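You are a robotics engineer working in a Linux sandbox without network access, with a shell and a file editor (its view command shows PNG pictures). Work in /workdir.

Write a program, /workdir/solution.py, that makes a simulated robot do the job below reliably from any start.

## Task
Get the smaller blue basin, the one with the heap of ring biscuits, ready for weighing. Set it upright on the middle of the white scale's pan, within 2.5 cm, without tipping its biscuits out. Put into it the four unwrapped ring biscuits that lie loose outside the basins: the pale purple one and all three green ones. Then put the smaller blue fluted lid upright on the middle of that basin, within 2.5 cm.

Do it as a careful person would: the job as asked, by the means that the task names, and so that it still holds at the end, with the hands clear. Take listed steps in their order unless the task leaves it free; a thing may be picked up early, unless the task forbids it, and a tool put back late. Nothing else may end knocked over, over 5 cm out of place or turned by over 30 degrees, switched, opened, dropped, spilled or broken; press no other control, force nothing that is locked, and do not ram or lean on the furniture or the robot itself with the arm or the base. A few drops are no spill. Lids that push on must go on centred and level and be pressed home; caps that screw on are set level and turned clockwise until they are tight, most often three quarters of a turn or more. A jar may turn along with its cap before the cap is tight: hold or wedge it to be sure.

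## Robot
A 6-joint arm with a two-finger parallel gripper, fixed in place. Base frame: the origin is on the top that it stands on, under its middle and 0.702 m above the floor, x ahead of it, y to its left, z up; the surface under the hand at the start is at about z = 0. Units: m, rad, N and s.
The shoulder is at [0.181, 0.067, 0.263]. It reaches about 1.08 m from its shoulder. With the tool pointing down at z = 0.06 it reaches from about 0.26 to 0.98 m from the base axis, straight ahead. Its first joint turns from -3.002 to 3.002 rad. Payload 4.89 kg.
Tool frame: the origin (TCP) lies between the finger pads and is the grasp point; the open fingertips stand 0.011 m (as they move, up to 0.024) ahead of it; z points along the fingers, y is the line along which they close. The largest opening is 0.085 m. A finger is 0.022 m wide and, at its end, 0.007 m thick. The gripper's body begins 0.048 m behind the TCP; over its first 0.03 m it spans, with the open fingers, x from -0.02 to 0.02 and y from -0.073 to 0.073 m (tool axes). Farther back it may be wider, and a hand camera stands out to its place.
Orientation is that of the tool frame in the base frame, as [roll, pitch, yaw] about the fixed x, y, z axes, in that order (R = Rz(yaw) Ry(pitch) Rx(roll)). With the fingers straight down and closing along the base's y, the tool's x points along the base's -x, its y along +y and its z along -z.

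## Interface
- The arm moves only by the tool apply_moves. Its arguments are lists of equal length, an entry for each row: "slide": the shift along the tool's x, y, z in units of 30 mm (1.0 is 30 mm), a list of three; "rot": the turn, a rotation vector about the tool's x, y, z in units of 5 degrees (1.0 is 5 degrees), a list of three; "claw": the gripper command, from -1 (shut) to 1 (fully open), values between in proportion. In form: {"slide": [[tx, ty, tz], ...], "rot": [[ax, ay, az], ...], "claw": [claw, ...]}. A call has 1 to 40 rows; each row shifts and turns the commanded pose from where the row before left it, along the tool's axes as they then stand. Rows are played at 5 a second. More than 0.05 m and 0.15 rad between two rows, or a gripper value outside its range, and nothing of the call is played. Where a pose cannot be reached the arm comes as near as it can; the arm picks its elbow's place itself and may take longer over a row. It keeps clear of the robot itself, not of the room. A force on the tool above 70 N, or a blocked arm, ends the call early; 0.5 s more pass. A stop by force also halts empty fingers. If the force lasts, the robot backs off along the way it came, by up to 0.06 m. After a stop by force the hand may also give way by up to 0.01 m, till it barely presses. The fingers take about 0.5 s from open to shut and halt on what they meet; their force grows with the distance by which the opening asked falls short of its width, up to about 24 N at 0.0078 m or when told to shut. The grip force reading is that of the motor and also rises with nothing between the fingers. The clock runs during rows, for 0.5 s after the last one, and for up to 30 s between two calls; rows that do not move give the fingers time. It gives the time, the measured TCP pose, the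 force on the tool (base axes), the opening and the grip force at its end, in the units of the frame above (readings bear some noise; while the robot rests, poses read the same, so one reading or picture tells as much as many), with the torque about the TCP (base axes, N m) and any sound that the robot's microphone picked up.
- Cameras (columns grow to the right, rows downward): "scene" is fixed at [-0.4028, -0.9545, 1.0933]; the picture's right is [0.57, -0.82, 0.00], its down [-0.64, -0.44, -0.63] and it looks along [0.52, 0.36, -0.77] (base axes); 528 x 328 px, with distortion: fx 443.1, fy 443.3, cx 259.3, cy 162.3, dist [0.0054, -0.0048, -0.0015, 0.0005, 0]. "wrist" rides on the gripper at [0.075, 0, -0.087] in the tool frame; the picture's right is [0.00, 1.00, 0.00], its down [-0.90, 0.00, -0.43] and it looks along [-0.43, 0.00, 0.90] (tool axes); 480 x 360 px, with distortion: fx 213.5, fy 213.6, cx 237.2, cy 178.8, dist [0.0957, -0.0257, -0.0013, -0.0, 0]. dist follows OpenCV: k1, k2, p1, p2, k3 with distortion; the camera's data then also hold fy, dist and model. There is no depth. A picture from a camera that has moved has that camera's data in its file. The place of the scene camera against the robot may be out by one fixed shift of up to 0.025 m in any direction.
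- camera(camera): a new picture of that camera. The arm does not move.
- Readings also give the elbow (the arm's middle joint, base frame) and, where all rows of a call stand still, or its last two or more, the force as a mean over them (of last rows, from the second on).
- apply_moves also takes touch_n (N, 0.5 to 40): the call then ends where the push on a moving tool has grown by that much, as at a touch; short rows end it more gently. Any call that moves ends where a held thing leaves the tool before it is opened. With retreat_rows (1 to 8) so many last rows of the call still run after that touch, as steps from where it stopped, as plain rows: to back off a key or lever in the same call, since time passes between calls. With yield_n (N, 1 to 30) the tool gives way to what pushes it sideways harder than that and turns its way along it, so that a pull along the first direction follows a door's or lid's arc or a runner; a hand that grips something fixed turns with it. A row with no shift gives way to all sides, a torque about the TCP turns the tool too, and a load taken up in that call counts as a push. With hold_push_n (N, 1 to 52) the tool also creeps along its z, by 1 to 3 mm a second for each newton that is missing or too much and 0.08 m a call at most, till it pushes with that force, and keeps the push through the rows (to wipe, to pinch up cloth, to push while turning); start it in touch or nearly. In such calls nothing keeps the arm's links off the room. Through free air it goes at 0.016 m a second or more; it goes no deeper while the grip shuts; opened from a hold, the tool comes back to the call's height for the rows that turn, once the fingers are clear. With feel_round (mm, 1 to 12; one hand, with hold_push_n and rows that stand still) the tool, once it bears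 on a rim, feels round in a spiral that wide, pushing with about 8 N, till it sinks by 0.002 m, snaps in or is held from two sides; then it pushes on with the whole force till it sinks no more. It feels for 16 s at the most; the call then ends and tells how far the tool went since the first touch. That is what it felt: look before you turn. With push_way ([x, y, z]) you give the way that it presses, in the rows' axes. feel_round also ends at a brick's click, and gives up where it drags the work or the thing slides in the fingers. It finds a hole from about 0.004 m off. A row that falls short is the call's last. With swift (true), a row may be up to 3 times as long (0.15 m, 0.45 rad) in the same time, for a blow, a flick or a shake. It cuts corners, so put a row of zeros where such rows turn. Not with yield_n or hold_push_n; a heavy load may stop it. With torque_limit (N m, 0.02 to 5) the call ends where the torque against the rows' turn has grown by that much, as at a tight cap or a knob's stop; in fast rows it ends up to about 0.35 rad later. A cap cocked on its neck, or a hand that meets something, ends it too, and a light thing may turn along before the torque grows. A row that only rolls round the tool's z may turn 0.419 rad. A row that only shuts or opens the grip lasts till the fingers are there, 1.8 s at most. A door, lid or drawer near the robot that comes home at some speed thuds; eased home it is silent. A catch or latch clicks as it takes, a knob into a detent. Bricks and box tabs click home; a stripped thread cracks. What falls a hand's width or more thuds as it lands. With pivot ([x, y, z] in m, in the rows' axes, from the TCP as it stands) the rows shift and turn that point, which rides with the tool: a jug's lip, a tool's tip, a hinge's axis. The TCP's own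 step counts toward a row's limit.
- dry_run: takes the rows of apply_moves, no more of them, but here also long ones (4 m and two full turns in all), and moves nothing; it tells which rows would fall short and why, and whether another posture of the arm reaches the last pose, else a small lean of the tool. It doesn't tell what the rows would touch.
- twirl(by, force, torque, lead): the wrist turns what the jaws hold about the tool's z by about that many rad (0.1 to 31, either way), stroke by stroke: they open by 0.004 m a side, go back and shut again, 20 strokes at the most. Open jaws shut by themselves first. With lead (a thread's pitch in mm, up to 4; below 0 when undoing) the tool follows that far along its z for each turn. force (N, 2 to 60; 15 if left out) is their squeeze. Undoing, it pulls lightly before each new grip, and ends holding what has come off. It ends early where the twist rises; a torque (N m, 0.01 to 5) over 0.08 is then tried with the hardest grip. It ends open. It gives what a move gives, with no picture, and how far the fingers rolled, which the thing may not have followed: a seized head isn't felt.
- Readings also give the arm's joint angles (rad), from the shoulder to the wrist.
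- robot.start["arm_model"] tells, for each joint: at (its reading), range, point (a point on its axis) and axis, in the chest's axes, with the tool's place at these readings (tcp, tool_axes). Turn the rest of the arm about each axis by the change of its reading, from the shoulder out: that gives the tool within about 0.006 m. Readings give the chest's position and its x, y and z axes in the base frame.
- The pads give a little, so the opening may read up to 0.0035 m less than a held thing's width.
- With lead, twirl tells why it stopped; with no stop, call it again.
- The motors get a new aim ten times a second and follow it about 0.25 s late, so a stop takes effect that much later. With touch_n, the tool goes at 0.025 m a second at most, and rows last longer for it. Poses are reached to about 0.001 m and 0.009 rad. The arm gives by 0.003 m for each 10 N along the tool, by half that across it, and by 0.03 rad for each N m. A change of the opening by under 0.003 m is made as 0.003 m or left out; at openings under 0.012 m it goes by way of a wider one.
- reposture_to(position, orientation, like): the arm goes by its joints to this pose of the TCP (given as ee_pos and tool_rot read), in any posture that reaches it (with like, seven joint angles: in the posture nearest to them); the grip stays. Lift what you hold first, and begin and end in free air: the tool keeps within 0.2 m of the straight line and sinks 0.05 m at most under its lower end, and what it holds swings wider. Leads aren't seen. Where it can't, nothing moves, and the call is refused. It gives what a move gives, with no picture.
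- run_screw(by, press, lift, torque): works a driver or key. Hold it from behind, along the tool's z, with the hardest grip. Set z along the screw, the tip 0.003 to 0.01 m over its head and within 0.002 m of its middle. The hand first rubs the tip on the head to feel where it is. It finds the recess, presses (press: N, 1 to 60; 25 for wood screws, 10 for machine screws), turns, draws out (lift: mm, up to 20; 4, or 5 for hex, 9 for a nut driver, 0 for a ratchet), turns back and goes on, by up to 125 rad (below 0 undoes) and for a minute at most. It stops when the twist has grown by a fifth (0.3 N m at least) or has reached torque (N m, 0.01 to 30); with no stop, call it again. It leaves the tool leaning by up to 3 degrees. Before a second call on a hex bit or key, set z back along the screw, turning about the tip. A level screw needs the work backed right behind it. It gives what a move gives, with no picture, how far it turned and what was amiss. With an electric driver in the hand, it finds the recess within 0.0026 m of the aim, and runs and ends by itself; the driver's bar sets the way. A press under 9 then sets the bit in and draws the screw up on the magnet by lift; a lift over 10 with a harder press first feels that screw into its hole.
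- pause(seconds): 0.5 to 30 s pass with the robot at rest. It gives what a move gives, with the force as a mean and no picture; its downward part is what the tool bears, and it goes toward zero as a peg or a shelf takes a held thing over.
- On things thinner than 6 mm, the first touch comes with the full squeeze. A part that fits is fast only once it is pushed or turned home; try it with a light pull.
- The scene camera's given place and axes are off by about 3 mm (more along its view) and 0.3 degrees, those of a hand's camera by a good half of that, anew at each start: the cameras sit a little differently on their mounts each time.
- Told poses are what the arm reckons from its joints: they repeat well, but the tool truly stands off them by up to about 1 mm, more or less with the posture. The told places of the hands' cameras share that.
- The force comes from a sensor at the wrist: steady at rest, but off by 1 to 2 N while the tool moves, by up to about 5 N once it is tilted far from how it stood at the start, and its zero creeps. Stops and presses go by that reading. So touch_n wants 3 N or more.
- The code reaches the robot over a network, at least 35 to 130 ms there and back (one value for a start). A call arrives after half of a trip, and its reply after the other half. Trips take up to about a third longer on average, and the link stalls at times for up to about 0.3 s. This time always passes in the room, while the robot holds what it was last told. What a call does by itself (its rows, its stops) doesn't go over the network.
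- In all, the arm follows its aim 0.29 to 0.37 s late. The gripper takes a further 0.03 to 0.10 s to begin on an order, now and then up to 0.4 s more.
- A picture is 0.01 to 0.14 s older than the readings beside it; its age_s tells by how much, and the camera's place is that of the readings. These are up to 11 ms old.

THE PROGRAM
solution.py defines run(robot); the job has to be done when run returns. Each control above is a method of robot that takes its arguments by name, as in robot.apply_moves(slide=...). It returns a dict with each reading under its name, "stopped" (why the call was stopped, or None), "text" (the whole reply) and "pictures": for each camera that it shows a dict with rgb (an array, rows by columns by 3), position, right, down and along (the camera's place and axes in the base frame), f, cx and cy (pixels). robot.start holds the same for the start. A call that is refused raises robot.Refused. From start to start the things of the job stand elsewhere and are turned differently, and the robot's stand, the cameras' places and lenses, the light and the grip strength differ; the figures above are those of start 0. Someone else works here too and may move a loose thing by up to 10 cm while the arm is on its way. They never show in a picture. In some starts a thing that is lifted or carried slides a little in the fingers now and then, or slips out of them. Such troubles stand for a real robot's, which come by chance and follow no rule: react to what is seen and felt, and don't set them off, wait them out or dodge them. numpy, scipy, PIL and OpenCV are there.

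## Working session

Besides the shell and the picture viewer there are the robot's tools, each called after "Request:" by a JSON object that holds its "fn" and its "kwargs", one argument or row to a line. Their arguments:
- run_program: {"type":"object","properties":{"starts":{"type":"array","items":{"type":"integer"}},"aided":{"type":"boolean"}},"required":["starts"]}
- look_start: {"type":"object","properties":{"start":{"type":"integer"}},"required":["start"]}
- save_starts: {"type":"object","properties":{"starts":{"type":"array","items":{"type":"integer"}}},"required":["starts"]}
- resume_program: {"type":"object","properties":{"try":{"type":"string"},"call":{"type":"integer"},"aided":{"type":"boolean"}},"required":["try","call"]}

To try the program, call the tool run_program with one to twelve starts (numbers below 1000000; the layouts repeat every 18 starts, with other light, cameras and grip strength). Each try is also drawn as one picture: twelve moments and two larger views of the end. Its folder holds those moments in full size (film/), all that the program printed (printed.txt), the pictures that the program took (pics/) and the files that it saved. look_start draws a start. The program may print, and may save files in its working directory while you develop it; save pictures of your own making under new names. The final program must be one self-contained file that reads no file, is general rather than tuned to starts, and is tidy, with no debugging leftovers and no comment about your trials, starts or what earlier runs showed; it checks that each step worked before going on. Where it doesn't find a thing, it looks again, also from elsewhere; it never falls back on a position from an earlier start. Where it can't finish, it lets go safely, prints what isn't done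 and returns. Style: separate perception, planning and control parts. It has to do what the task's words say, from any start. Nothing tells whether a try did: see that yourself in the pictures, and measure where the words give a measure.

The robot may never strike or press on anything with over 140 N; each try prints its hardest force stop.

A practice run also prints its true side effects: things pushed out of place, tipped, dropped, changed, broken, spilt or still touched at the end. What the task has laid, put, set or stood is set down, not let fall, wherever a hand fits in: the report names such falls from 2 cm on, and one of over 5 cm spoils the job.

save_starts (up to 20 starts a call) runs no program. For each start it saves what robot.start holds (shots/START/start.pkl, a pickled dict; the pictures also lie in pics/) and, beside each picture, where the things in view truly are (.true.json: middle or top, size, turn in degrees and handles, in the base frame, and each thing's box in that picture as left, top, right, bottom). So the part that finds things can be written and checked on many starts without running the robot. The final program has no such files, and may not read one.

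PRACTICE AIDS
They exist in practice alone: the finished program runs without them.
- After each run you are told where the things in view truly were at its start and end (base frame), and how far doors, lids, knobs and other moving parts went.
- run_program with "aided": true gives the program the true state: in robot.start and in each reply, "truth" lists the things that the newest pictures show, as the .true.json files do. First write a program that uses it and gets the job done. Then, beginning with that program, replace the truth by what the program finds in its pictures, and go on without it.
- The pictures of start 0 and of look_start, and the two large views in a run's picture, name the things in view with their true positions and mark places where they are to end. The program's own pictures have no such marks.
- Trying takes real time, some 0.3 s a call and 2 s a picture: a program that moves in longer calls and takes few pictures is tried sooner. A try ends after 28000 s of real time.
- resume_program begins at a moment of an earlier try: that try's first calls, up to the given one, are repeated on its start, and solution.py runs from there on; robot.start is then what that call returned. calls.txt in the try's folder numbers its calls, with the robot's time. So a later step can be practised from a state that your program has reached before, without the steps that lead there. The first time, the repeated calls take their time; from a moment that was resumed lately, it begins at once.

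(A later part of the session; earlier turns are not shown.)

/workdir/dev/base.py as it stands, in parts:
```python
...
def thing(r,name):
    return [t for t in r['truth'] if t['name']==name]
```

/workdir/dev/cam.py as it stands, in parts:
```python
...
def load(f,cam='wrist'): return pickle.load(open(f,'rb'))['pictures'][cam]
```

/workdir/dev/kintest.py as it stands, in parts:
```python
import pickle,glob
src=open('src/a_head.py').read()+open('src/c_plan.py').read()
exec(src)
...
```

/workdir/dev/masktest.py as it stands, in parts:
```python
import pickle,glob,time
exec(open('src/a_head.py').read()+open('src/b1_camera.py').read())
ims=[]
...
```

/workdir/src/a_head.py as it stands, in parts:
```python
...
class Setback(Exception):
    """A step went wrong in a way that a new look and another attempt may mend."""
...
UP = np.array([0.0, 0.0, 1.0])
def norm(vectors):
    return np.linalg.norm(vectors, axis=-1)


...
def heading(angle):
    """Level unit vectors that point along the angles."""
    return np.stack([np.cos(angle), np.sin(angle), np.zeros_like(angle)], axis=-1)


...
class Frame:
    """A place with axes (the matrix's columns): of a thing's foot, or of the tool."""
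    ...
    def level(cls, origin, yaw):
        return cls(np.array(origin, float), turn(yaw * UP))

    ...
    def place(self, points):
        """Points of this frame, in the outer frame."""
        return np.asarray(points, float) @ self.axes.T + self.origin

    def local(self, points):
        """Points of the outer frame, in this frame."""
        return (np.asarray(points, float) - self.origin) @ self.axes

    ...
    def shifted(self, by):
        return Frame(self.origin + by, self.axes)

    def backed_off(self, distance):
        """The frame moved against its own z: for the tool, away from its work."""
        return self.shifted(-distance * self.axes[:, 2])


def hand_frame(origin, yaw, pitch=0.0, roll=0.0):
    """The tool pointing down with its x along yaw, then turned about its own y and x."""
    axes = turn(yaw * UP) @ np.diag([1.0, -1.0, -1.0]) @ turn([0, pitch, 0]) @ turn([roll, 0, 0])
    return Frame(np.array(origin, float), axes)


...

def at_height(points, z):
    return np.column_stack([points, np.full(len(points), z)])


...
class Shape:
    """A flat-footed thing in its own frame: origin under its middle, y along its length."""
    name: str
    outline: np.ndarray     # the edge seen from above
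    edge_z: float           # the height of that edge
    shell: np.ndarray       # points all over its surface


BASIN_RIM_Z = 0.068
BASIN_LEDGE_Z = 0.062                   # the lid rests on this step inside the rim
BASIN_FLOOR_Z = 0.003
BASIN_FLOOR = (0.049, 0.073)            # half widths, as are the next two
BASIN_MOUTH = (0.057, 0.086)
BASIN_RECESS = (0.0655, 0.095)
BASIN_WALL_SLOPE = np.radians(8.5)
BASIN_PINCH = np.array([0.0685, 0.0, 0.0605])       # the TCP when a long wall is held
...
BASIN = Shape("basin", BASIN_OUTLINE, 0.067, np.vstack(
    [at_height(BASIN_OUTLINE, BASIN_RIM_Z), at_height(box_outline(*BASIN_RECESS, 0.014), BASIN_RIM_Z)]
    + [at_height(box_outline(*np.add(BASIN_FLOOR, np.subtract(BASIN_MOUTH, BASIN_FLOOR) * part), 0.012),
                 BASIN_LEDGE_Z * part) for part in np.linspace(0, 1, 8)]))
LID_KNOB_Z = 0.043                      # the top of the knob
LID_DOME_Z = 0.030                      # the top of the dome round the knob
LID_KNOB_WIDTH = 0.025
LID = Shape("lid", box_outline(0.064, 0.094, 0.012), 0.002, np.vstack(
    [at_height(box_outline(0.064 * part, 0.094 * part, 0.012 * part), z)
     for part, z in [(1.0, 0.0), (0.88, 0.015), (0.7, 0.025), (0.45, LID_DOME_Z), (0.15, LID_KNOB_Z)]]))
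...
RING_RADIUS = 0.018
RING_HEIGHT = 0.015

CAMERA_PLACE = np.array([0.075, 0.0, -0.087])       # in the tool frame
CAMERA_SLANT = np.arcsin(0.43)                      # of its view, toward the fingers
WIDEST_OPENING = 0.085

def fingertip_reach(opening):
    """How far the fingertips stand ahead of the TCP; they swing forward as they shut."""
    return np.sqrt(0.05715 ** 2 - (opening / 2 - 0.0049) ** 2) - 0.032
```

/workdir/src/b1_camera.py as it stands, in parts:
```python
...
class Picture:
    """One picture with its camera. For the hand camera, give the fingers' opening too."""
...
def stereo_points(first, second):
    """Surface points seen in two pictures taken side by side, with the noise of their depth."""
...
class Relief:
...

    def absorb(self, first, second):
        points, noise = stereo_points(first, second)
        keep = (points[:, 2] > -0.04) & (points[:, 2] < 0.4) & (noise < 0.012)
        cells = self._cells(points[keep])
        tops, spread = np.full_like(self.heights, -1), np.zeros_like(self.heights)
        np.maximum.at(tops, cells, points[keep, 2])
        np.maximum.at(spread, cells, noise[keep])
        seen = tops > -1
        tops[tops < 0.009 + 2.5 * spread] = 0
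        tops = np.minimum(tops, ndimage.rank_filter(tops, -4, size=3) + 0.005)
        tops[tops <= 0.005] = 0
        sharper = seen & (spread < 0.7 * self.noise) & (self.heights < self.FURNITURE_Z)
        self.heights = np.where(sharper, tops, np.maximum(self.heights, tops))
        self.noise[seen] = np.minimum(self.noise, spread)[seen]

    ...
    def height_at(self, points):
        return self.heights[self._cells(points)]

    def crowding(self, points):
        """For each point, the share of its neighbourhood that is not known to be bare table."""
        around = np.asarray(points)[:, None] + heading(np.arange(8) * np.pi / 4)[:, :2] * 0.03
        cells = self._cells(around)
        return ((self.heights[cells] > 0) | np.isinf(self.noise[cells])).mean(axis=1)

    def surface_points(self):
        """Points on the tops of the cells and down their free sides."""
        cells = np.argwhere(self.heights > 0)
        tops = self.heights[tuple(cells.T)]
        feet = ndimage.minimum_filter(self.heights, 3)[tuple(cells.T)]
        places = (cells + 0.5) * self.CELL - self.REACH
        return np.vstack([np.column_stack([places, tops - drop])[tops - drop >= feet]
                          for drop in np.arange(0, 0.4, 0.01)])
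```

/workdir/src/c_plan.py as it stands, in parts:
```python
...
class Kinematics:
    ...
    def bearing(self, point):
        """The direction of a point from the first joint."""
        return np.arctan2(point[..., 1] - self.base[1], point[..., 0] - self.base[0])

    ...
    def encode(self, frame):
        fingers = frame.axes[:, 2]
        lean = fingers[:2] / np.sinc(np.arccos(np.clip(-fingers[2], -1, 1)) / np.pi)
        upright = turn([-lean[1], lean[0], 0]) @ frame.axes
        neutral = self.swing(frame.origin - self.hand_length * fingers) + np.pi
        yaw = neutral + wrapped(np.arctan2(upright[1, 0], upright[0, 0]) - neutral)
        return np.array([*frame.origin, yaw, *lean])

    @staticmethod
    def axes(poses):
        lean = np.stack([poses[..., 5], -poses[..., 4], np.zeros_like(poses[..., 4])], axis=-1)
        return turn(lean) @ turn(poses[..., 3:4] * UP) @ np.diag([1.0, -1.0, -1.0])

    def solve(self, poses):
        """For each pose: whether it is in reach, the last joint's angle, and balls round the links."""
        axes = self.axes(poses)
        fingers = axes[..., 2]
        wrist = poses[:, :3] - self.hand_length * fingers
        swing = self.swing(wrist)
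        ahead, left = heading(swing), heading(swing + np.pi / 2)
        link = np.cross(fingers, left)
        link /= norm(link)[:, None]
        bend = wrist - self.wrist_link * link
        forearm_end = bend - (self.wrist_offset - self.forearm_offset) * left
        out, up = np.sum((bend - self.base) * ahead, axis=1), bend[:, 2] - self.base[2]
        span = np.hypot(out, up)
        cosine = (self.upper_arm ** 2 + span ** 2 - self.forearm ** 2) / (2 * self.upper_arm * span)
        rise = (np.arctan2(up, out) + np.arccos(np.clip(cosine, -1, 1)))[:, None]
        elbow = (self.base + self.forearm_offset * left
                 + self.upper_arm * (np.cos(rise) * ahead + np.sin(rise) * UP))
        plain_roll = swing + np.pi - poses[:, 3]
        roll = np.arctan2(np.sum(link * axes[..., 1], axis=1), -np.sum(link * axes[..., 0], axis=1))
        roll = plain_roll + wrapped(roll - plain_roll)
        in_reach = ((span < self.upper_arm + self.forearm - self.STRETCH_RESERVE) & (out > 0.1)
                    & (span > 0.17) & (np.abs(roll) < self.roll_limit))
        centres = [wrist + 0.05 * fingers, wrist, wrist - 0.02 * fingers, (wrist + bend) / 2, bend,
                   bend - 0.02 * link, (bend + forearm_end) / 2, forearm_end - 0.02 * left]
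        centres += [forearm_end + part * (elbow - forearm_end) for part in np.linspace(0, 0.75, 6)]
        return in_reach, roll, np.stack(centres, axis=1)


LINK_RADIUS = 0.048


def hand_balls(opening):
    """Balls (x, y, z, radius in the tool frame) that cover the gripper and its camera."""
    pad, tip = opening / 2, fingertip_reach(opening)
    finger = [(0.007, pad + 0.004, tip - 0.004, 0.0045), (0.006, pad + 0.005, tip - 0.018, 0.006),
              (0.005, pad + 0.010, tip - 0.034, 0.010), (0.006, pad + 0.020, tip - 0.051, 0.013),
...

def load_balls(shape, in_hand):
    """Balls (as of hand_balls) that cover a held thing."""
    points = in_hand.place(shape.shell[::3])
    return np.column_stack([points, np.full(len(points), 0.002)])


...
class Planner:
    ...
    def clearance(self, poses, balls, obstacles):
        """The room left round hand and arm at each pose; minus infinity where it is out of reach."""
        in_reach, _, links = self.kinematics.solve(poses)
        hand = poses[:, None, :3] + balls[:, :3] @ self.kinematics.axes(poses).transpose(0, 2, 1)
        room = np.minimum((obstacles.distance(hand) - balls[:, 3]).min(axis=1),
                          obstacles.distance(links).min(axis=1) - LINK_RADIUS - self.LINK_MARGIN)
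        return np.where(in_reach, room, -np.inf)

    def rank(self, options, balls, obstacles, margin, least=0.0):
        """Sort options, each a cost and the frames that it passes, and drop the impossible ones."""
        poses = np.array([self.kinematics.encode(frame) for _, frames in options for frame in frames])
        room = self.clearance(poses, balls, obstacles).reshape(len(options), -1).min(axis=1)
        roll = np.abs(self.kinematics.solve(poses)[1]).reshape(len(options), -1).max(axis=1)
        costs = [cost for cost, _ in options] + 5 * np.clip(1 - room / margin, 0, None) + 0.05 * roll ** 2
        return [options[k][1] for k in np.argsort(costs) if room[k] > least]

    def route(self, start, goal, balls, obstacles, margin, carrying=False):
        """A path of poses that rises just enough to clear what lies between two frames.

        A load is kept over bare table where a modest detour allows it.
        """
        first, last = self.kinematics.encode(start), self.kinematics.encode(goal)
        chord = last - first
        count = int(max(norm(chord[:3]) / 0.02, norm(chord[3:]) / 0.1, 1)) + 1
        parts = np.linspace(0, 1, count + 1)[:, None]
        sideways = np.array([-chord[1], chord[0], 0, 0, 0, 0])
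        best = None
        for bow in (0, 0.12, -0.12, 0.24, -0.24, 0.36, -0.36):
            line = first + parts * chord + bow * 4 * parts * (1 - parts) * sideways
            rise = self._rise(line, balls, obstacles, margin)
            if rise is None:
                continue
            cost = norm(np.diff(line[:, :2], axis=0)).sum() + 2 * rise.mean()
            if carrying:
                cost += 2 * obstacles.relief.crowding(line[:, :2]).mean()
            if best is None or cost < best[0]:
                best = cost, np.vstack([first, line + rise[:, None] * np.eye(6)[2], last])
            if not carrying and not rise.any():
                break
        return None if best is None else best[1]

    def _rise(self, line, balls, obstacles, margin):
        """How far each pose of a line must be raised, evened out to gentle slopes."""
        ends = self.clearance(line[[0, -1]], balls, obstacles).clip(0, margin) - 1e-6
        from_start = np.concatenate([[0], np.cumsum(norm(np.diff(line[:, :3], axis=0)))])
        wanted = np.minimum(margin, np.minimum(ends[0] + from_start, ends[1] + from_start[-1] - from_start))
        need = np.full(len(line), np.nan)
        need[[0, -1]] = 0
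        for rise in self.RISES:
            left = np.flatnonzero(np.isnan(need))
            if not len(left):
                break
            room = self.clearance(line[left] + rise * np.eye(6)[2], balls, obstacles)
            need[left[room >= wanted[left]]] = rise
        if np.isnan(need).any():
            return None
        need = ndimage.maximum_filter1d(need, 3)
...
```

View /workdir/start0/pics/000_scene.png

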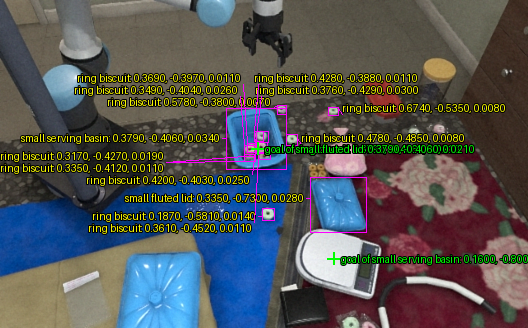

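```bash
cd /workdir && cat dev/cam.py dev/base.py && python3 -c "
import pickle,json
s=pickle.load(open('shots/0/start.pkl','rb'))
print(s.keys())
print({k:v for k,v in s['pictures']['scene'].items() if k!='rgb'})
t=json.load(open([f for f in __import__('glob').glob('shots/0/pics/*scene*.true.json')][0]))
print(type(t))
for x in (t if isinstance(t,list) else t['things']): print(x)
"; ls shots/0/pics; ls runs/007_start0; cat runs/007_start0/calls.txt | head -20
```

```text
import numpy as np, cv2, pickle
def project(p,P):
    P=np.asarray(P,float); d=P-p['position']
    z=d@p['along']; x=d@p['right']/z; y=d@p['down']/z
    k1,k2,p1,p2,k3=p['dist']; r2=x*x+y*y; g=1+k1*r2+k2*r2**2+k3*r2**3
    return np.stack([p['f']*(x*g+2*p1*x*y+p2*(r2+2*x*x))+p['cx'], p['fy']*(y*g+p1*(r2+2*y*y)+2*p2*x*y)+p['cy']],-1)
def ortho(p,c,yaw,z,half=0.15,res=0.0004,grid=True):
    n=int(2*half/res); u=(np.arange(n)-n/2+.5)*res
    U,V=np.meshgrid(u,-u); cs,sn=np.cos(yaw),np.sin(yaw)
    P=np.stack([c[0]+cs*U-sn*V,c[1]+sn*U+cs*V,np.full_like(U,z)],-1)
    px=project(p,P).astype(np.float32)
    im=cv2.remap(p['rgb'][:,:,::-1].copy(),px[...,0],px[...,1],cv2.INTER_CUBIC)
    if grid:
        for k in range(-int(half*100),int(half*100)+1):
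            for m in range(-int(half*100),int(half*100)+1):
                cv2.circle(im,(int(n/2+k*.01/res),int(n/2+m*.01/res)),2 if k%5==0 and m%5==0 else 1,(0,0,255) if k%5==0 or m%5==0 else (0,255,255),-1)
    return im
def load(f,cam='wrist'): return pickle.load(open(f,'rb'))['pictures'][cam]
import numpy as np, cv2, pickle
from scipy.spatial.transform import Rotation as Rot

def rot_of(r): return Rot.from_euler('xyz', r['tool_rot']).as_matrix()
def down(yaw, pitch=0.0, roll=0.0):
    """tool z down, tool x pointing at heading yaw; then pitch about tool y, roll about tool x"""
    R=np.array([[np.cos(yaw),np.sin(yaw),0],[np.sin(yaw),-np.cos(yaw),0],[0,0,-1.]])
    return R@Rot.from_rotvec([0,pitch,0]).as_matrix()@Rot.from_rotvec([roll,0,0]).as_matrix()
class Arm:
    def __init__(s,robot):
        s.robot=robot; s.last=robot.start; s.claw=1.0
        s.p=np.array(s.last['ee_pos']); s.R=rot_of(s.last); s.n=0
    def rows(s,p,R,step=0.045,turn=0.13,n=None):
        rv=Rot.from_matrix(s.R.T@R).as_rotvec()
        n=n or max(1,int(np.ceil(max(np.linalg.norm(p-s.p)/step,np.linalg.norm(rv)/turn))))
        sl=[];ro=[];Rc=s.R.copy()
        for i in range(n):
            sl.append((Rc.T@(p-s.p)/n/0.03).tolist()); ro.append((rv/n/np.radians(5)).tolist())
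            Rc=Rc@Rot.from_rotvec(rv/n).as_matrix()
        return sl,ro
    def go(s,p,R=None,claw=None,step=0.045,turn=0.13,hold=0,**kw):
        p=np.array(p,float); R=s.R if R is None else R
        if claw is not None: s.claw=claw
        sl,ro=s.rows(p,R,step,turn)
        sl+=[[0,0,0]]*hold; ro+=[[0,0,0]]*hold
        for i in range(0,len(sl),40):
            r=s.robot.apply_moves(slide=sl[i:i+40],rot=ro[i:i+40],claw=[s.claw]*len(sl[i:i+40]),**kw)
            s.last=r
            if r['stopped']: break
        s.p=p; s.R=R
        if r['stopped']:
            s.p=np.array(r['ee_pos']); s.R=rot_of(r)
        print('go',np.round(p,4),'->',r['ee_pos'],r['tool_rot'],'F',r['force'],'T',r['wrist_torque'],'gap',r['finger_gap'],r['finger_force'],r['stopped'],list(r.get('pictures',{})))
        return r
    def save(s,name,r=None):
        pickle.dump(r or s.last,open(name+'.pkl','wb'))
def thing(r,name):
    return [t for t in r['truth'] if t['name']==name]
dict_keys(['stopped', 'text', 'time', 'ee_pos', 'tool_rot', 'force', 'wrist_torque', 'finger_gap', 'finger_force', 'joint angles', 'elbow', 'chest position', 'chest axes', 'pictures', 'arm_model'])
{'position': array([-0.4028, -0.9545,  1.0933]), 'right': array([ 0.5659, -0.8245,  0.    ]), 'down': array([-0.6388, -0.4385, -0.6321]), 'along': array([ 0.5212,  0.3577, -0.7749]), 'f': 443.1, 'cx': 259.3, 'cy': 162.3, 'fy': 443.3, 'dist': array([ 0.0054, -0.0048, -0.0015,  0.0005,  0.    ]), 'model': 'radial', 'age_s': 0.037}
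<class 'dict'>
{'name': 'small serving basin', 'centre': [0.379, -0.406, 0.034], 'size': [0.163, 0.244, 0.068], 'yaw': 135.0, 'tilt': 0, 'foot_top_z': [0.0, 0.068], 'box': [226, 108, 286, 169]}
{'name': 'scale pan', 'top': [0.16, -0.8, 0.043], 'size': [0.128, 0.128], 'yaw': 16.0}
{'name': 'ring biscuit', 'centre': [0.578, -0.38, 0.007], 'size': [0.034, 0.034, 0.014], 'yaw': -92.0, 'tilt': 0, 'foot_top_z': [0.0, 0.014], 'box': [277, 105, 286, 114]}
{'name': 'ring biscuit', 'centre': [0.674, -0.535, 0.008], 'size': [0.037, 0.037, 0.015], 'yaw': -13.0, 'tilt': 0, 'foot_top_z': [0.0, 0.015], 'box': [328, 107, 338, 115]}
{'name': 'ring biscuit', 'centre': [0.187, -0.581, 0.014], 'size': [0.037, 0.037, 0.015], 'yaw': 149.0, 'tilt': 0, 'foot_top_z': [0.006, 0.021], 'box': [262, 208, 274, 220]}
{'name': 'ring biscuit', 'centre': [0.478, -0.485, 0.008], 'size': [0.037, 0.037, 0.015], 'yaw': 17.0, 'tilt': 0, 'foot_top_z': [0.0, 0.015], 'box': [286, 134, 297, 145]}
{'name': 'small fluted lid', 'centre': [0.335, -0.73, 0.028], 'size': [0.128, 0.188, 0.043], 'yaw': 132.0, 'tilt': 0, 'foot_top_z': [0.006, 0.049], 'handles': [[0.335, -0.73, 0.042]], 'box': [310, 177, 366, 232]}
{'name': 'ring biscuit', 'centre': [0.42, -0.403, 0.025], 'size': [0.037, 0.037, 0.015], 'yaw': 81.0, 'tilt': 2, 'foot_top_z': [0.017, 0.034], 'box': [256, 131, 268, 142]}
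{'name': 'ring biscuit', 'centre': [0.376, -0.429, 0.03], 'size': [0.037, 0.037, 0.015], 'yaw': 149.0, 'tilt': 52, 'foot_top_z': [0.005, 0.055], 'box': [255, 142, 267, 153]}
{'name': 'ring biscuit', 'centre': [0.394, -0.415, 0.017], 'size': [0.037, 0.037, 0.015], 'yaw': -118.0, 'tilt': 33, 'foot_top_z': [-0.003, 0.037]}
{'name': 'ring biscuit', 'centre': [0.349, -0.404, 0.026], 'size': [0.037, 0.037, 0.015], 'yaw': -145.0, 'tilt': 0, 'foot_top_z': [0.018, 0.033], 'box': [244, 145, 255, 156]}
{'name': 'ring biscuit', 'centre': [0.428, -0.388, 0.011], 'size': [0.037, 0.037, 0.015], 'yaw': 129.0, 'tilt': 0, 'foot_top_z': [0.003, 0.018], 'box': [254, 131, 263, 141]}
{'name': 'ring biscuit', 'centre': [0.369, -0.397, 0.011], 'size': [0.037, 0.037, 0.015], 'yaw': -74.0, 'tilt': 0, 'foot_top_z': [0.003, 0.018], 'box': [247, 143, 256, 152]}
{'name': 'ring biscuit', 'centre': [0.361, -0.452, 0.011], 'size': [0.037, 0.037, 0.015], 'yaw': -28.0, 'tilt': 0, 'foot_top_z': [0.003, 0.018], 'box': [258, 152, 270, 159]}
{'name': 'ring biscuit', 'centre': [0.317, -0.427, 0.019], 'size': [0.037, 0.037, 0.015], 'yaw': -38.0, 'tilt': 50, 'foot_top_z': [-0.003, 0.041], 'box': [244, 156, 255, 161]}
{'name': 'ring biscuit', 'centre': [0.335, -0.412, 0.011], 'size': [0.037, 0.037, 0.015], 'yaw': 32.0, 'tilt': 0, 'foot_top_z': [0.003, 0.018], 'box': [244, 154, 255, 161]}
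000_scene.json
000_scene.png
000_scene.true.json
000_wrist.json
000_wrist.png
000_wrist.true.json
calls.txt
film
film.png
pics
printed.txt
solution.py
v0.pkl
v1.pkl
v2.pkl
v3.pkl
v4.pkl
v5.pkl
1 2.5 s apply_moves
2 5.7 s apply_moves
3 6.7 s apply_moves
4 9.0 s apply_moves
5 10.0 s apply_moves
6 12.0 s apply_moves
7 13.0 s apply_moves
8 14.3 s apply_moves
9 15.6 s apply_moves
10 16.8 s apply_moves
11 17.9 s apply_moves
12 18.9 s apply_moves
13 20.0 s apply_moves
14 20.9 s apply_moves
15 22.0 s apply_moves
16 23.4 s apply_moves
17 26.3 s apply_moves
18 26.3 s camera
19 27.4 s apply_moves
20 30.0 s apply_moves
```

```bash
cd /workdir && python3 -c "
import pickle,cv2,numpy as np
ims=[]
for k in (0,7,12,17):
    s=pickle.load(open(f'shots/{k}/start.pkl','rb'))
    ims.append(cv2.resize(s['pictures']['scene']['rgb'],None,fx=1.8,fy=1.8,interpolation=cv2.INTER_CUBIC))
print([i.shape for i in ims])
h=max(i.shape[0] for i in ims); w=max(i.shape[1] for i in ims)
ims=[cv2.copyMakeBorder(i,0,h-i.shape[0],0,w-i.shape[1],0) for i in ims]
cv2.imwrite('view/a.png',np.vstack([np.hstack(ims[:2]),np.hstack(ims[2:])])[...,::-1])
"
```

```text
[(590, 950, 3), (590, 950, 3), (590, 950, 3), (590, 950, 3)]
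```

View /workdir/view/a.png

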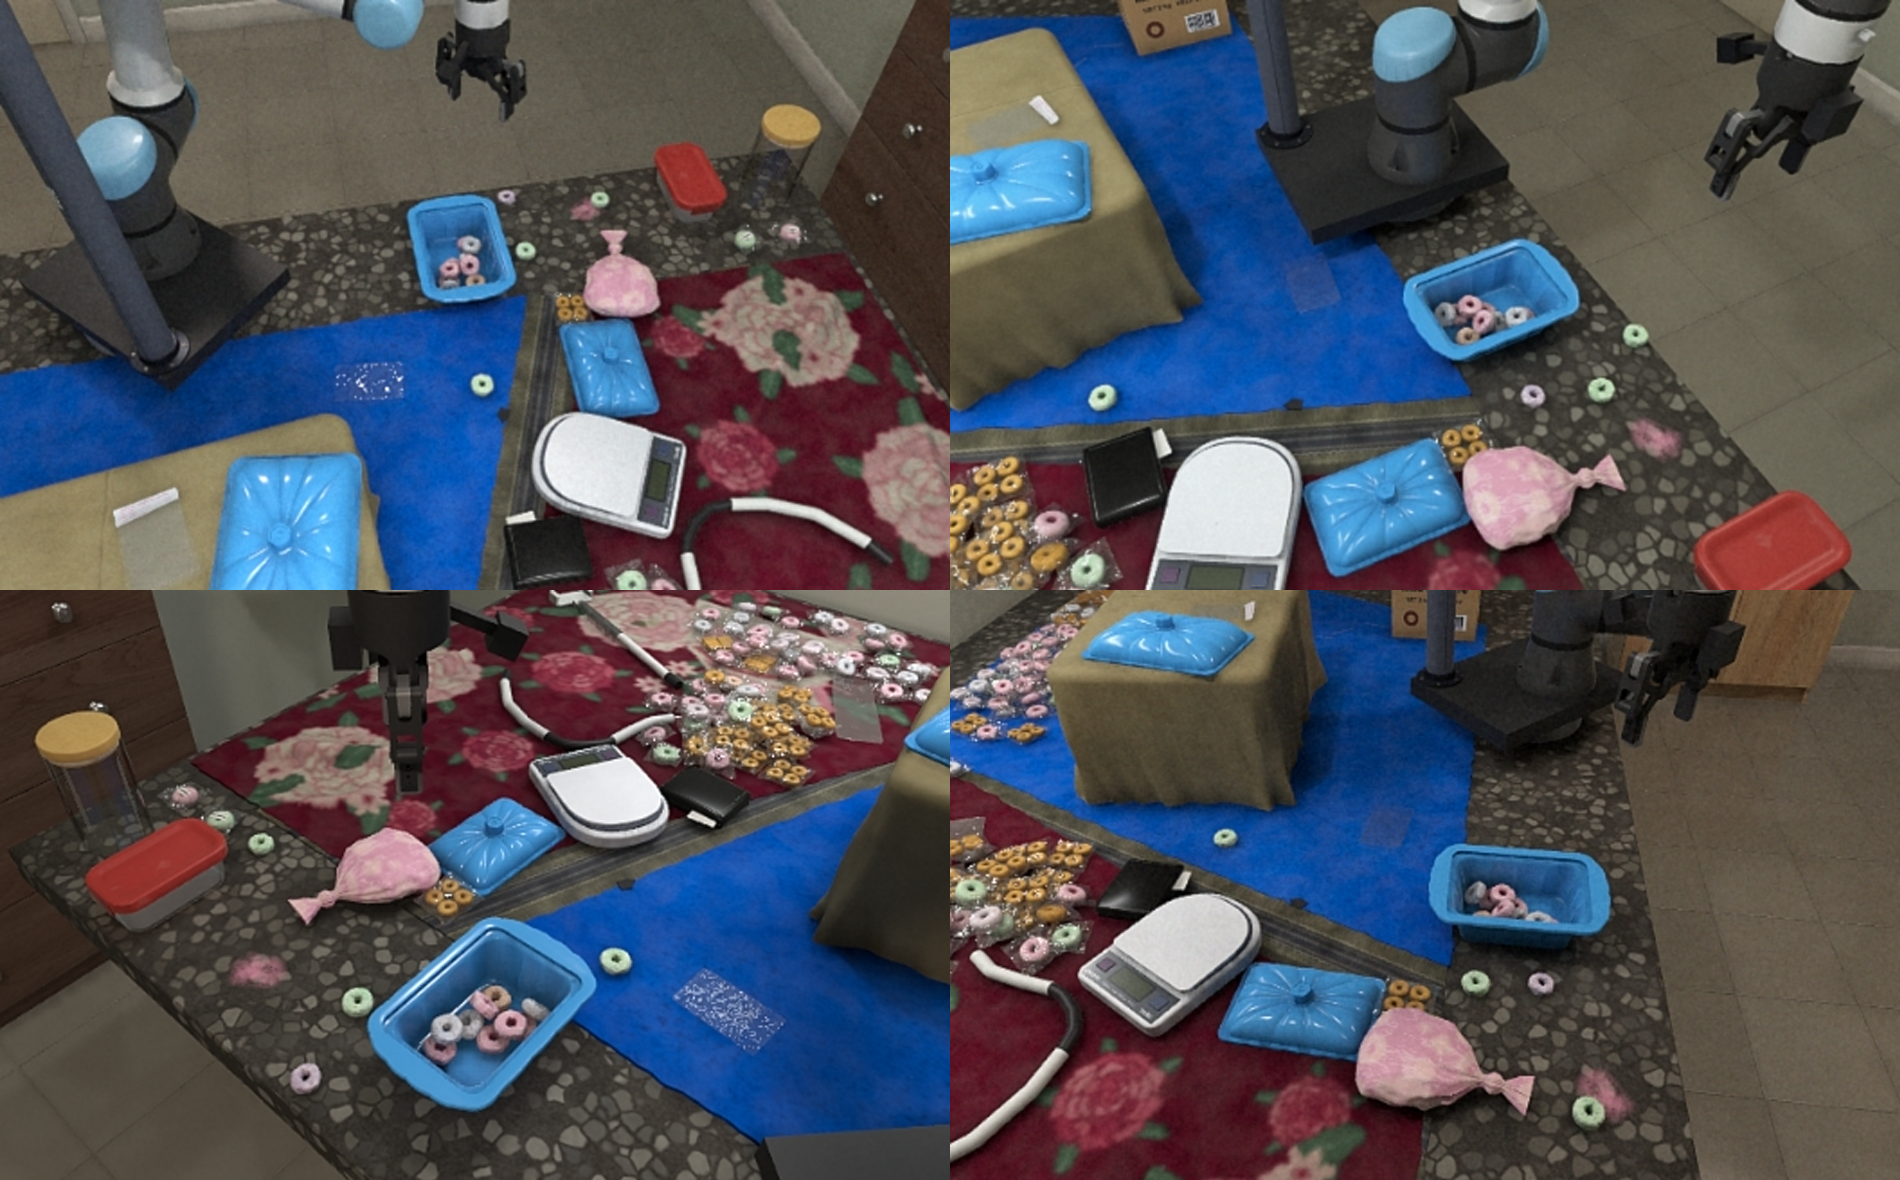

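```bash
cd /workdir && python3 -c "
import json,numpy as np
for k in range(18):
    t=json.load(open(f'shots/{k}/pics/000_scene.true.json'))['things']
    b=[x for x in t if x['name']=='small serving basin'][0]
    l=[x for x in t if x['name']=='small fluted lid']
    y=np.radians(b['yaw']); R=np.array([[np.cos(y),np.sin(y)],[-np.sin(y),np.cos(y)]])
    ins=[];out=[]
    for x in t:
        if x['name']=='ring biscuit':
            p=R@(np.array(x['centre'][:2])-b['centre'][:2])
            (ins if abs(p[0])<.06 and abs(p[1])<.09 else out).append((int(p[0]*1000),int(p[1]*1000),int(x['foot_top_z'][1]*1000),int(x['size'][0]*1000)))
    print(k,b['size'],b['foot_top_z'],l and l[0]['size'],[i[:3] for i in ins if i[2]>30],'| loose',[o[3] for o in out], set(x['name'] for x in t)-{'ring biscuit','small serving basin','small fluted lid','scale pan'})
"
```

```text
0 [0.163, 0.244, 0.068] [0.0, 0.068] [0.128, 0.188, 0.043] [(-26, -31, 34), (-14, 18, 55), (-16, -4, 37), (22, 19, 33), (28, 58, 41)] | loose [34, 37, 37, 37] set()
1 [0.163, 0.244, 0.068] [0.0, 0.068] [0.128, 0.188, 0.043] [(-14, 17, 55), (23, 19, 33), (-27, -31, 34), (29, 57, 41), (-16, -5, 37)] | loose [34, 37, 37, 37] {'four-ring packet'}
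2 [0.163, 0.244, 0.068] [0.0, 0.068] [0.128, 0.188, 0.043] [(-26, -31, 34), (23, 19, 33)] | loose [34, 37, 37, 37] set()
3 [0.163, 0.244, 0.068] [0.0, 0.068] [0.128, 0.188, 0.043] [(-14, 17, 55), (23, 19, 33), (-26, -31, 34), (-16, -5, 37), (29, 57, 41)] | loose [34, 37, 37, 37] set()
4 [0.163, 0.244, 0.068] [0.0, 0.068] [0.128, 0.188, 0.043] [(23, 19, 33), (29, 57, 41), (-14, 17, 55), (-16, -5, 37), (-26, -31, 34)] | loose [34, 37, 37, 37] {'crumpled film bag'}
5 [0.163, 0.244, 0.068] [0.0, 0.068] [0.128, 0.188, 0.043] [(23, 19, 33), (-14, 17, 55), (29, 57, 41), (-26, -31, 34), (-16, -5, 37)] | loose [34, 37, 37, 37] set()
6 [0.163, 0.244, 0.068] [0.0, 0.068] [0.128, 0.188, 0.043] [(-26, -32, 34), (-14, 17, 55), (-16, -5, 37), (23, 19, 33), (29, 58, 41)] | loose [34, 37, 37, 37] set()
7 [0.163, 0.244, 0.068] [0.0, 0.068] [0.128, 0.188, 0.043] [(-27, -30, 34), (-15, 19, 55), (-17, -3, 37)] | loose [34, 37, 37, 37] {'lid'}
8 [0.163, 0.244, 0.068] [0.0, 0.068] [0.128, 0.188, 0.043] [(23, 19, 33), (29, 57, 41), (-14, 17, 55), (-26, -31, 34), (-16, -5, 37)] | loose [34, 37, 37, 37] set()
9 [0.163, 0.244, 0.068] [0.0, 0.068] [0.128, 0.188, 0.043] [(-26, -31, 34), (-16, -4, 37), (-14, 18, 55), (22, 19, 33)] | loose [34, 37, 37, 37] set()
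10 [0.163, 0.244, 0.068] [0.0, 0.068] [0.128, 0.188, 0.043] [(-27, -31, 34), (-14, 17, 55), (-16, -5, 37), (23, 19, 33), (29, 57, 41)] | loose [34, 37, 37, 37] set()
11 [0.163, 0.244, 0.068] [0.0, 0.068] [0.128, 0.188, 0.043] [(28, 58, 41), (22, 19, 33), (-14, 17, 55)] | loose [34, 37, 37, 37] {'rubber scrap', 'paper receipt', 'large fluted lid', 'crumpled film bag'}
12 [0.163, 0.244, 0.068] [0.0, 0.068] [0.128, 0.188, 0.043] [(-14, 18, 55), (-26, -31, 34), (-16, -4, 37), (22, 19, 33), (28, 58, 41)] | loose [34, 37, 37, 37] set()
13 [0.163, 0.244, 0.068] [0.0, 0.068] [0.128, 0.188, 0.043] [(22, 19, 33), (-14, 18, 55), (-26, -31, 34), (28, 58, 41), (-16, -4, 37)] | loose [34, 37, 37, 37] set()
14 [0.163, 0.244, 0.068] [0.0, 0.068] [0.128, 0.188, 0.043] [(23, 19, 33), (-14, 17, 55), (-26, -31, 34), (-16, -5, 37), (29, 57, 41)] | loose [34, 37, 37, 37] set()
15 [0.163, 0.244, 0.068] [0.0, 0.068] [0.128, 0.188, 0.043] [(28, 58, 41), (-14, 17, 55), (22, 19, 33), (-17, -4, 37)] | loose [34, 37, 37, 37] {'rubber scrap', 'four-ring packet', 'crumpled film bag'}
16 [0.163, 0.244, 0.068] [0.0, 0.068] [0.128, 0.188, 0.043] [(-14, 17, 55), (22, 19, 33), (28, 58, 41), (-27, -31, 34), (-17, -4, 37)] | loose [34, 37, 37, 37] set()
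17 [0.163, 0.244, 0.068] [0.0, 0.068] [0.128, 0.188, 0.043] [(-26, -31, 34), (-14, 17, 55), (-16, -5, 37), (23, 19, 33), (29, 57, 41)] | loose [34, 37, 37, 37] set()
```

```bash
cd /workdir && python3 - <<'EOF'
import re
def sub(path, old, new):
    s=open(path).read(); assert s.count(old)==1,(path,old,s.count(old)); open(path,'w').write(s.replace(old,new))
A='src/a_head.py'; B='src/b1_camera.py'; C='src/c_plan.py'; D='src/d_control.py'
sub(A,'BASIN_LEDGE_Z = 0.062 ','BASIN_LEDGE_Z = 0.061 ')
sub(A,'LID_DOME_Z = 0.030 ','LID_DOME_Z = 0.028 ')
sub(A,'LID_KNOB_WIDTH = 0.025','LID_KNOB_WIDTH = 0.026')
sub(A,'''RING_HEIGHT = 0.015
''','''RING_HEIGHT = 0.015
RING = Shape("ring biscuit", heading(np.arange(12) * np.pi / 6)[:, :2] * RING_RADIUS, RING_HEIGHT / 2, np.vstack(
    [heading(np.arange(24) * np.pi / 12) * radius + z * UP
     for radius, z in [(0.012, 0.0), (RING_RADIUS, RING_HEIGHT / 2), (0.012, RING_HEIGHT)]]))
''')
sub(A,'''def at_height(points, z):''','''def outside_box(points, halves):
    """How far points lie outside a rectangle round the origin; below zero within it."""
    return (np.abs(np.asarray(points)[..., :2]) - halves).max(axis=-1)


def at_height(points, z):''')
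sub(A,'''    shell: np.ndarray       # points all over its surface
''','''    shell: np.ndarray       # points all over its surface

    @property
    def halves(self):
        return np.abs(self.outline).max(axis=0)

    def edge(self, frame):
        """The outline of the thing that stands at a frame."""
        return frame.place(at_height(self.outline, self.edge_z))
''')
sub(B,'''    def absorb(self, first, second):
        points, noise = stereo_points(first, second)
''','''    def absorb(self, points, noise):
''')
sub(B,'''        cells = np.argwhere(self.heights > 0)
        tops = self.heights[tuple(cells.T)]
        feet = ndimage.minimum_filter(self.heights, 3)[tuple(cells.T)]
''','''        heights = np.where(np.isinf(self.noise), ndimage.maximum_filter(self.heights, spill), self.heights)
        cells = np.argwhere(heights > 0)
        tops = heights[tuple(cells.T)]
        feet = ndimage.minimum_filter(heights, 3)[tuple(cells.T)]
''')
sub(B,'''    def surface_points(self):
        """Points on the tops of the cells and down their free sides."""
''','''    def surface_points(self, spill=9):
        """Points on the cells' tops and down their free sides; heights spill into unseen cells."""
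''')
s=open(C).read()
i=s.index('    def route(self'); j=s.index('    @staticmethod\n    def ring_options')
s=s[:i]+'''    def route(self, start, goal, balls, obstacles, margin, carrying=False):
        """A path of poses that rises just enough to clear what lies between two frames.

        A load stays low, and over bare table where a modest detour allows it.
        """
        first, last = self.kinematics.encode(start), self.kinematics.encode(goal)
        chord = last - first
        count = int(max(norm(chord[:3]) / 0.02, norm(chord[3:]) / 0.1, 1)) + 1
        parts = np.linspace(0, 1, count + 1)[:, None]
        sideways = np.array([-chord[1], chord[0], 0, 0, 0, 0])
        ends = self.clearance(np.array([first, last]), balls, obstacles).clip(0, margin) - 1e-6
        best = None
        for bow in (0, 0.12, -0.12, 0.24, -0.24, 0.36, -0.36):
            line = first + parts * chord + bow * 4 * parts * (1 - parts) * sideways
            if carrying:
                line[1:-1, 2] = min(first[2], last[2])
            along = np.concatenate([[0], np.cumsum(norm(np.diff(line[:, :2], axis=0)))])
            wanted = np.minimum(margin, np.minimum(ends[0] + along, ends[1] + along[-1] - along))
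            path = self._raised(line, along, wanted, balls, obstacles)
            if path is None:
                continue
            rise = np.mean(path[:, 2] - line[:, 2])
            cost = along[-1] + 2 * rise + 2 * carrying * obstacles.relief.crowding(line[:, :2]).mean()
            if best is None or cost < best[0]:
                best = cost, np.vstack([first, path, last])
            if not carrying and rise < 0.005:
                break
        return None if best is None else best[1]

    def _raised(self, line, along, wanted, balls, obstacles):
        """The line with each pose raised till it has the wanted room, evened out to gentle slopes."""
        need = np.full(len(line), np.nan)
        need[[0, -1]] = 0
        for rise in self.RISES:
            left = np.flatnonzero(np.isnan(need))
            if not len(left):
                break
            room = self.clearance(line[left] + rise * np.eye(6)[2], balls, obstacles)
            need[left[room >= wanted[left]]] = rise
        if np.isnan(need).any():
            return None
        heights = line[:, 2] + ndimage.maximum_filter1d(need, 3)
        path = line.copy()
        path[:, 2] = (heights - np.abs(along[:, None] - along)).max(axis=1)
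        return path if self.kinematics.solve(path)[0][1:-1].all() else None

    def view_options(self, target, height, baseline):
        """Pairs of tool frames, side by side, from which the hand camera looks down at a target."""
        above_axis = np.radians(13)
        options = []
        for yaw in self.kinematics.bearing(target) + np.pi + np.radians(np.arange(-120, 121, 30)):
            for slant in np.radians([0, 10, 20, 30, 40]):
                frame = hand_frame(np.zeros(3), yaw, CAMERA_SLANT - above_axis - slant)
                camera = target + height * (np.tan(slant) * heading(yaw) + UP)
                frame = frame.shifted(camera - frame.place(CAMERA_PLACE))
                sides = [frame.shifted(way * baseline / 2 * frame.axes[:, 1]) for way in (1, -1)]
                options += [(3 * slant ** 2, sides), (3 * slant ** 2, sides[::-1])]
        return options

'''+s[j:]
i=s.index('    @staticmethod\n    def ring_options')
s=s[:i]+'''    @staticmethod
    def ring_options(ring):
        """Ways to take a ring by its outside, from the hover frame down to the gripping frame.

        The hand leans only about the line along which it shuts, so the pads stay upright,
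        and the lower corner of the fingertips ends just over the table.
        """
        options = []
        for pitch in np.radians([0, 8, -8, 16, -16, 24, -24, 32, -32, 38, -38]):
            sine, cosine = abs(np.sin(pitch)), np.cos(pitch)
            across = min(0.012 * sine, 0.006)
            behind_tip = (RING.edge_z - 0.002 - (0.011 - across) * sine) / cosine
            contact = [np.sign(pitch) * -across, 0, fingertip_reach(2 * RING_RADIUS) - behind_tip]
            for yaw in np.radians(np.arange(0, 360, 15)):
                frame = hand_frame(np.zeros(3), yaw, pitch)
                grip = frame.shifted(ring.place(RING.edge_z * UP) - frame.place(contact))
                options.append((4 * pitch ** 2, [grip.backed_off(0.05), grip.backed_off(0.025),
                                                 grip.shifted(0.03 * UP), grip]))
        return options

    @staticmethod
    def basin_options(basin, pan):
        """Ways to pinch a long wall, the inner pad flat on it, and set the basin along the scale.

        Each goes through the hover frame, the gripping frame and the frame at the scale.
        """
        options = []
        for way in (1, -1):
            pinch = hand_frame(BASIN_PINCH, way * np.pi / 2, roll=way * BASIN_WALL_SLOPE)
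            for wall in (Frame.level(np.zeros(3), 0), HALF_TURN):
                for berth in (pan, pan @ HALF_TURN):
                    grip = basin @ wall @ pinch
                    options.append((0, [grip.backed_off(0.06), grip, berth @ wall @ pinch]))
        return options

    @staticmethod
    def lid_options(lid, basin):
        """Ways to take the lid's knob and seat the lid, through the same three frames."""
        knob = (LID_DOME_Z + 0.002 + fingertip_reach(LID_KNOB_WIDTH)) * UP
        seat = basin.shifted(BASIN_LEDGE_Z * basin.axes[:, 2])
        options = []
        for quarter in range(4):
            pinch = hand_frame(knob, quarter * np.pi / 2)
            for berth in (seat, seat @ HALF_TURN):
                options.append((0.5 * (quarter % 2), [(lid @ pinch).backed_off(0.06), lid @ pinch, berth @ pinch]))
        return options

    @staticmethod
    def way_out(lid, basin):
        """The level shift that takes the lid out from under the basin's flange."""
        away = (lid.origin - basin.origin) * (1, 1, 0)
        for shift in np.arange(0, 0.1, 0.004)[:, None] * away / max(norm(away), 1e-6):
            if outside_box(basin.local(LID.edge(lid) + shift), BASIN.halves).min() > 0.01:
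                return shift
        return np.zeros(3)

    @staticmethod
    def drop_options(basin, heap, ring_in_hand):
        """Ways to set a held ring down on the heap; the lower it comes to lie, the better."""
        pad = RING_RADIUS + 0.005
        tips = [(x, y, fingertip_reach(2 * RING_RADIUS)) for x in (-0.008, 0.008) for y in (-pad, pad)]
        options = []
        for way in (1, -1):
            for along in np.linspace(-0.05, 0.05, 11):
                lean = way * np.clip(6 * (abs(along) - 0.02), 0, None) * np.sign(along)
                hand = hand_frame(np.zeros(3), np.arccos(way), roll=lean)
                ring = hand @ ring_in_hand
                lowest = np.vstack([ring.place(RING.shell), hand.place(tips)])
                middle = ring.place(RING.edge_z * UP)
                for across in np.linspace(-0.027, 0.027, 7):
                    shift = np.array([across - middle[0], along - middle[1], 0])
                    floor = np.maximum(heap.height_at(lowest + shift), BASIN_FLOOR_Z)
                    rest = hand.shifted(shift + UP * (np.max(floor - lowest[:, 2]) + 0.002))
                    over = rest.shifted(UP * (BASIN_RIM_Z + 0.02 - rest.origin[2] - lowest[:, 2].min()))
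                    options.append((150 * (rest.origin[2] + middle[2]) + 2 * lean ** 2, [basin @ over, basin @ rest]))
        return options
'''
s=s.replace('''    def rank(self, options, balls, obstacles, margin, least=0.0):
        """Sort options, each a cost and the frames that it passes, and drop the impossible ones."""
        poses = np.array([self.kinematics.encode(frame) for _, frames in options for frame in frames])
        room = self.clearance(poses, balls, obstacles).reshape(len(options), -1).min(axis=1)
        roll = np.abs(self.kinematics.solve(poses)[1]).reshape(len(options), -1).max(axis=1)
        costs = [cost for cost, _ in options] + 5 * np.clip(1 - room / margin, 0, None) + 0.05 * roll ** 2
        return [options[k][1] for k in np.argsort(costs) if room[k] > least]
''','''    def rank(self, start, options, balls, obstacles, margin):
        """Sort options, each a cost and the frames that it passes, and drop the impossible ones.

        Too little room, much turning and the last joint's stops add to the cost.
        """
        poses = np.array([[self.kinematics.encode(frame) for frame in frames] for _, frames in options])
        room = self.clearance(poses.reshape(-1, 6), balls, obstacles).reshape(len(options), -1).min(axis=1)
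        roll = np.abs(self.kinematics.solve(poses.reshape(-1, 6))[1]).reshape(len(options), -1).max(axis=1)
        here = self.kinematics.encode(start)
        turning = np.abs(np.diff(poses[..., 3], prepend=here[3])).sum(axis=1)
        costs = ([cost for cost, _ in options] + 5 * np.clip(1 - room / margin, 0, None) + 0.04 * roll ** 2
                 + 0.15 * turning + 0.5 * norm(poses[:, 0, :3] - here[:3]))
        return [options[k][1] for k in np.argsort(costs) if room[k] > 0]
''')
s=s.replace('''LINK_RADIUS = 0.048
''','''LINK_RADIUS = 0.048
HALF_TURN = Frame.level(np.zeros(3), np.pi)
''')
s=s.replace('''def load_balls(shape, in_hand):
    """Balls (as of hand_balls) that cover a held thing."""
    points = in_hand.place(shape.shell[::3])
    return np.column_stack([points, np.full(len(points), 0.002)])
''','''def load_balls(shape, in_hand):
    """Balls (as of hand_balls) that cover a held thing."""
    points = in_hand.place(shape.shell[::4])
    return np.column_stack([points, np.full(len(points), 0.003)])
''')
open(C,'w').write(s)
EOF
cat > src/d_control.py <<'EOF'


# ======================================================================================
# Control
# ======================================================================================

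class Slipped(Setback):
    """The held thing has left the fingers."""


class Arm:
    """Turns paths of poses into rows of apply_moves, always from the measured pose."""
    SLIDE_UNIT = 0.03
    TURN_UNIT = np.radians(5)
    MOST_ROWS = 40
    STILL = ([0.0, 0.0, 0.0], [0.0, 0.0, 0.0])

    def __init__(self, robot, kinematics):
        self.robot = robot
        self.kinematics = kinematics
        self.reading = robot.start
        self.opening = WIDEST_OPENING       # as last asked
        self.held_width = None              # the gap when something was gripped

    @property
    def frame(self):
        axes = Rotation.from_euler("xyz", self.reading["tool_rot"]).as_matrix()
        return Frame(np.array(self.reading["ee_pos"], float), axes)

    @property
    def gap(self):
        return self.reading["finger_gap"]

    @property
    def holding(self):
        """Whether something keeps the fingers wider than they were asked to be."""
        return self.gap > self.opening + (0.0015 if self.opening else 0.006)

    def picture(self, camera="wrist"):
        return Picture(self.robot.camera(camera=camera)["pictures"][camera],
                       self.gap if camera == "wrist" else None)

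    def line(self, *frames):
        """The path from where the tool is through the frames."""
        return np.array([self.kinematics.encode(frame) for frame in (self.frame, *frames)])

    def can_follow(self, path):
        """Ask the robot, which also knows its own body, whether the path is in reach."""
        rows = self._rows(path, 0.06, 0.3)
        if len(rows) > self.MOST_ROWS:
            rows = self._rows(path, 0.06 * len(rows) / 30, 0.3 * len(rows) / 30)
        try:
            return "every row is in reach" in self.robot.dry_run(**self._arguments(rows))["text"]
        except self.robot.Refused:
            return False

    def follow(self, path, step=0.045):
        """Go along a path through free air, and make sure that the tool has arrived."""
        stop = self._play(self._rows(path, step, 0.135, ease=True))
        if stop or norm(self.frame.origin - path[-1, :3]) > 0.012:
            raise Setback(f"the arm did not arrive ({stop or 'it fell short'})")

    def go(self, *frames, step=0.03):
        self.follow(self.line(*frames), step)

    def feel_toward(self, frame, step=0.0025):
        """Go slowly toward a frame, up to the first touch; return the distance that was left."""
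        self._play(self._rows(self.line(frame), step, 0.05), touch_n=3.0)
        return norm(self.frame.origin - frame.origin)

    def open(self, opening):
        self.held_width = None
        self._set_fingers(opening)

    def grip_firmly(self, width):
        """Shut the fingers on a rigid part, which must turn out to be about this wide."""
        self._set_fingers(0.0)
        self._confirm_grip(width)

    def grip_gently(self, width):
        """Shut the fingers on something brittle step by step, till it keeps them apart."""
        for shortfall in (0.003, 0.006, 0.009):
            self._set_fingers(width - shortfall)
            if self.holding:
                break
        self._confirm_grip(width)

    def _confirm_grip(self, width):
        if not self.holding or abs(self.gap - width) > 0.007:
            raise Setback(f"the fingers stopped at {self.gap:.3f} m instead of {width:.3f} m")
        self.held_width = self.gap

    def _set_fingers(self, opening):
        self.opening = opening
        self._play([self.STILL] * 2)

    def _rows(self, path, step, turn_step, ease=False):
        """Cut a path into rows of even length, with a gentler first and last one if wanted."""
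        legs = np.diff(path, axis=0)
        effort = np.maximum(norm(legs[:, :3]) / step,
                            (np.abs(legs[:, 3]) + norm(legs[:, 4:])) / turn_step)
        along = np.concatenate([[0], np.cumsum(effort + 1e-9)])
        shares = np.ones(max(1, int(np.ceil(along[-1] - 0.8 * ease))))
        if ease:
            shares = np.concatenate([[0.5], shares, [0.3]])
        marks = np.concatenate([[0], np.cumsum(shares)]) * along[-1] / shares.sum()
        poses = np.column_stack([np.interp(marks, along, column) for column in path.T])
        axes = self.kinematics.axes(poses)
        slides = np.einsum("nij,ni->nj", axes[:-1], np.diff(poses[:, :3], axis=0))
        turns = Rotation.from_matrix(axes[:-1].transpose(0, 2, 1) @ axes[1:]).as_rotvec()
        return list(zip((slides / self.SLIDE_UNIT).tolist(), (turns / self.TURN_UNIT).tolist()))

    def _arguments(self, rows):
        claw = float(np.clip(2 * self.opening / WIDEST_OPENING - 1, -1, 1))
        return {"slide": [slide for slide, _ in rows], "rot": [rot for _, rot in rows],
                "claw": [claw] * len(rows)}

    def _play(self, rows, **options):
        """Play rows till they end or the robot stops them; return why it did, or None."""
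        for first in range(0, len(rows), self.MOST_ROWS):
            try:
                self.reading = self.robot.apply_moves(**self._arguments(rows[first:first + self.MOST_ROWS]), **options)
            except self.robot.Refused as refusal:
                raise Setback(f"a move was refused ({refusal})") from refusal
            stop = self.reading["stopped"]
            if self.held_width and (not self.holding or "left the tool" in (stop or "")):
                self.held_width = None
                raise Slipped("what was held slipped out of the fingers")
            if stop:
                return stop
        return None
EOF
```

```text
(no output)
```

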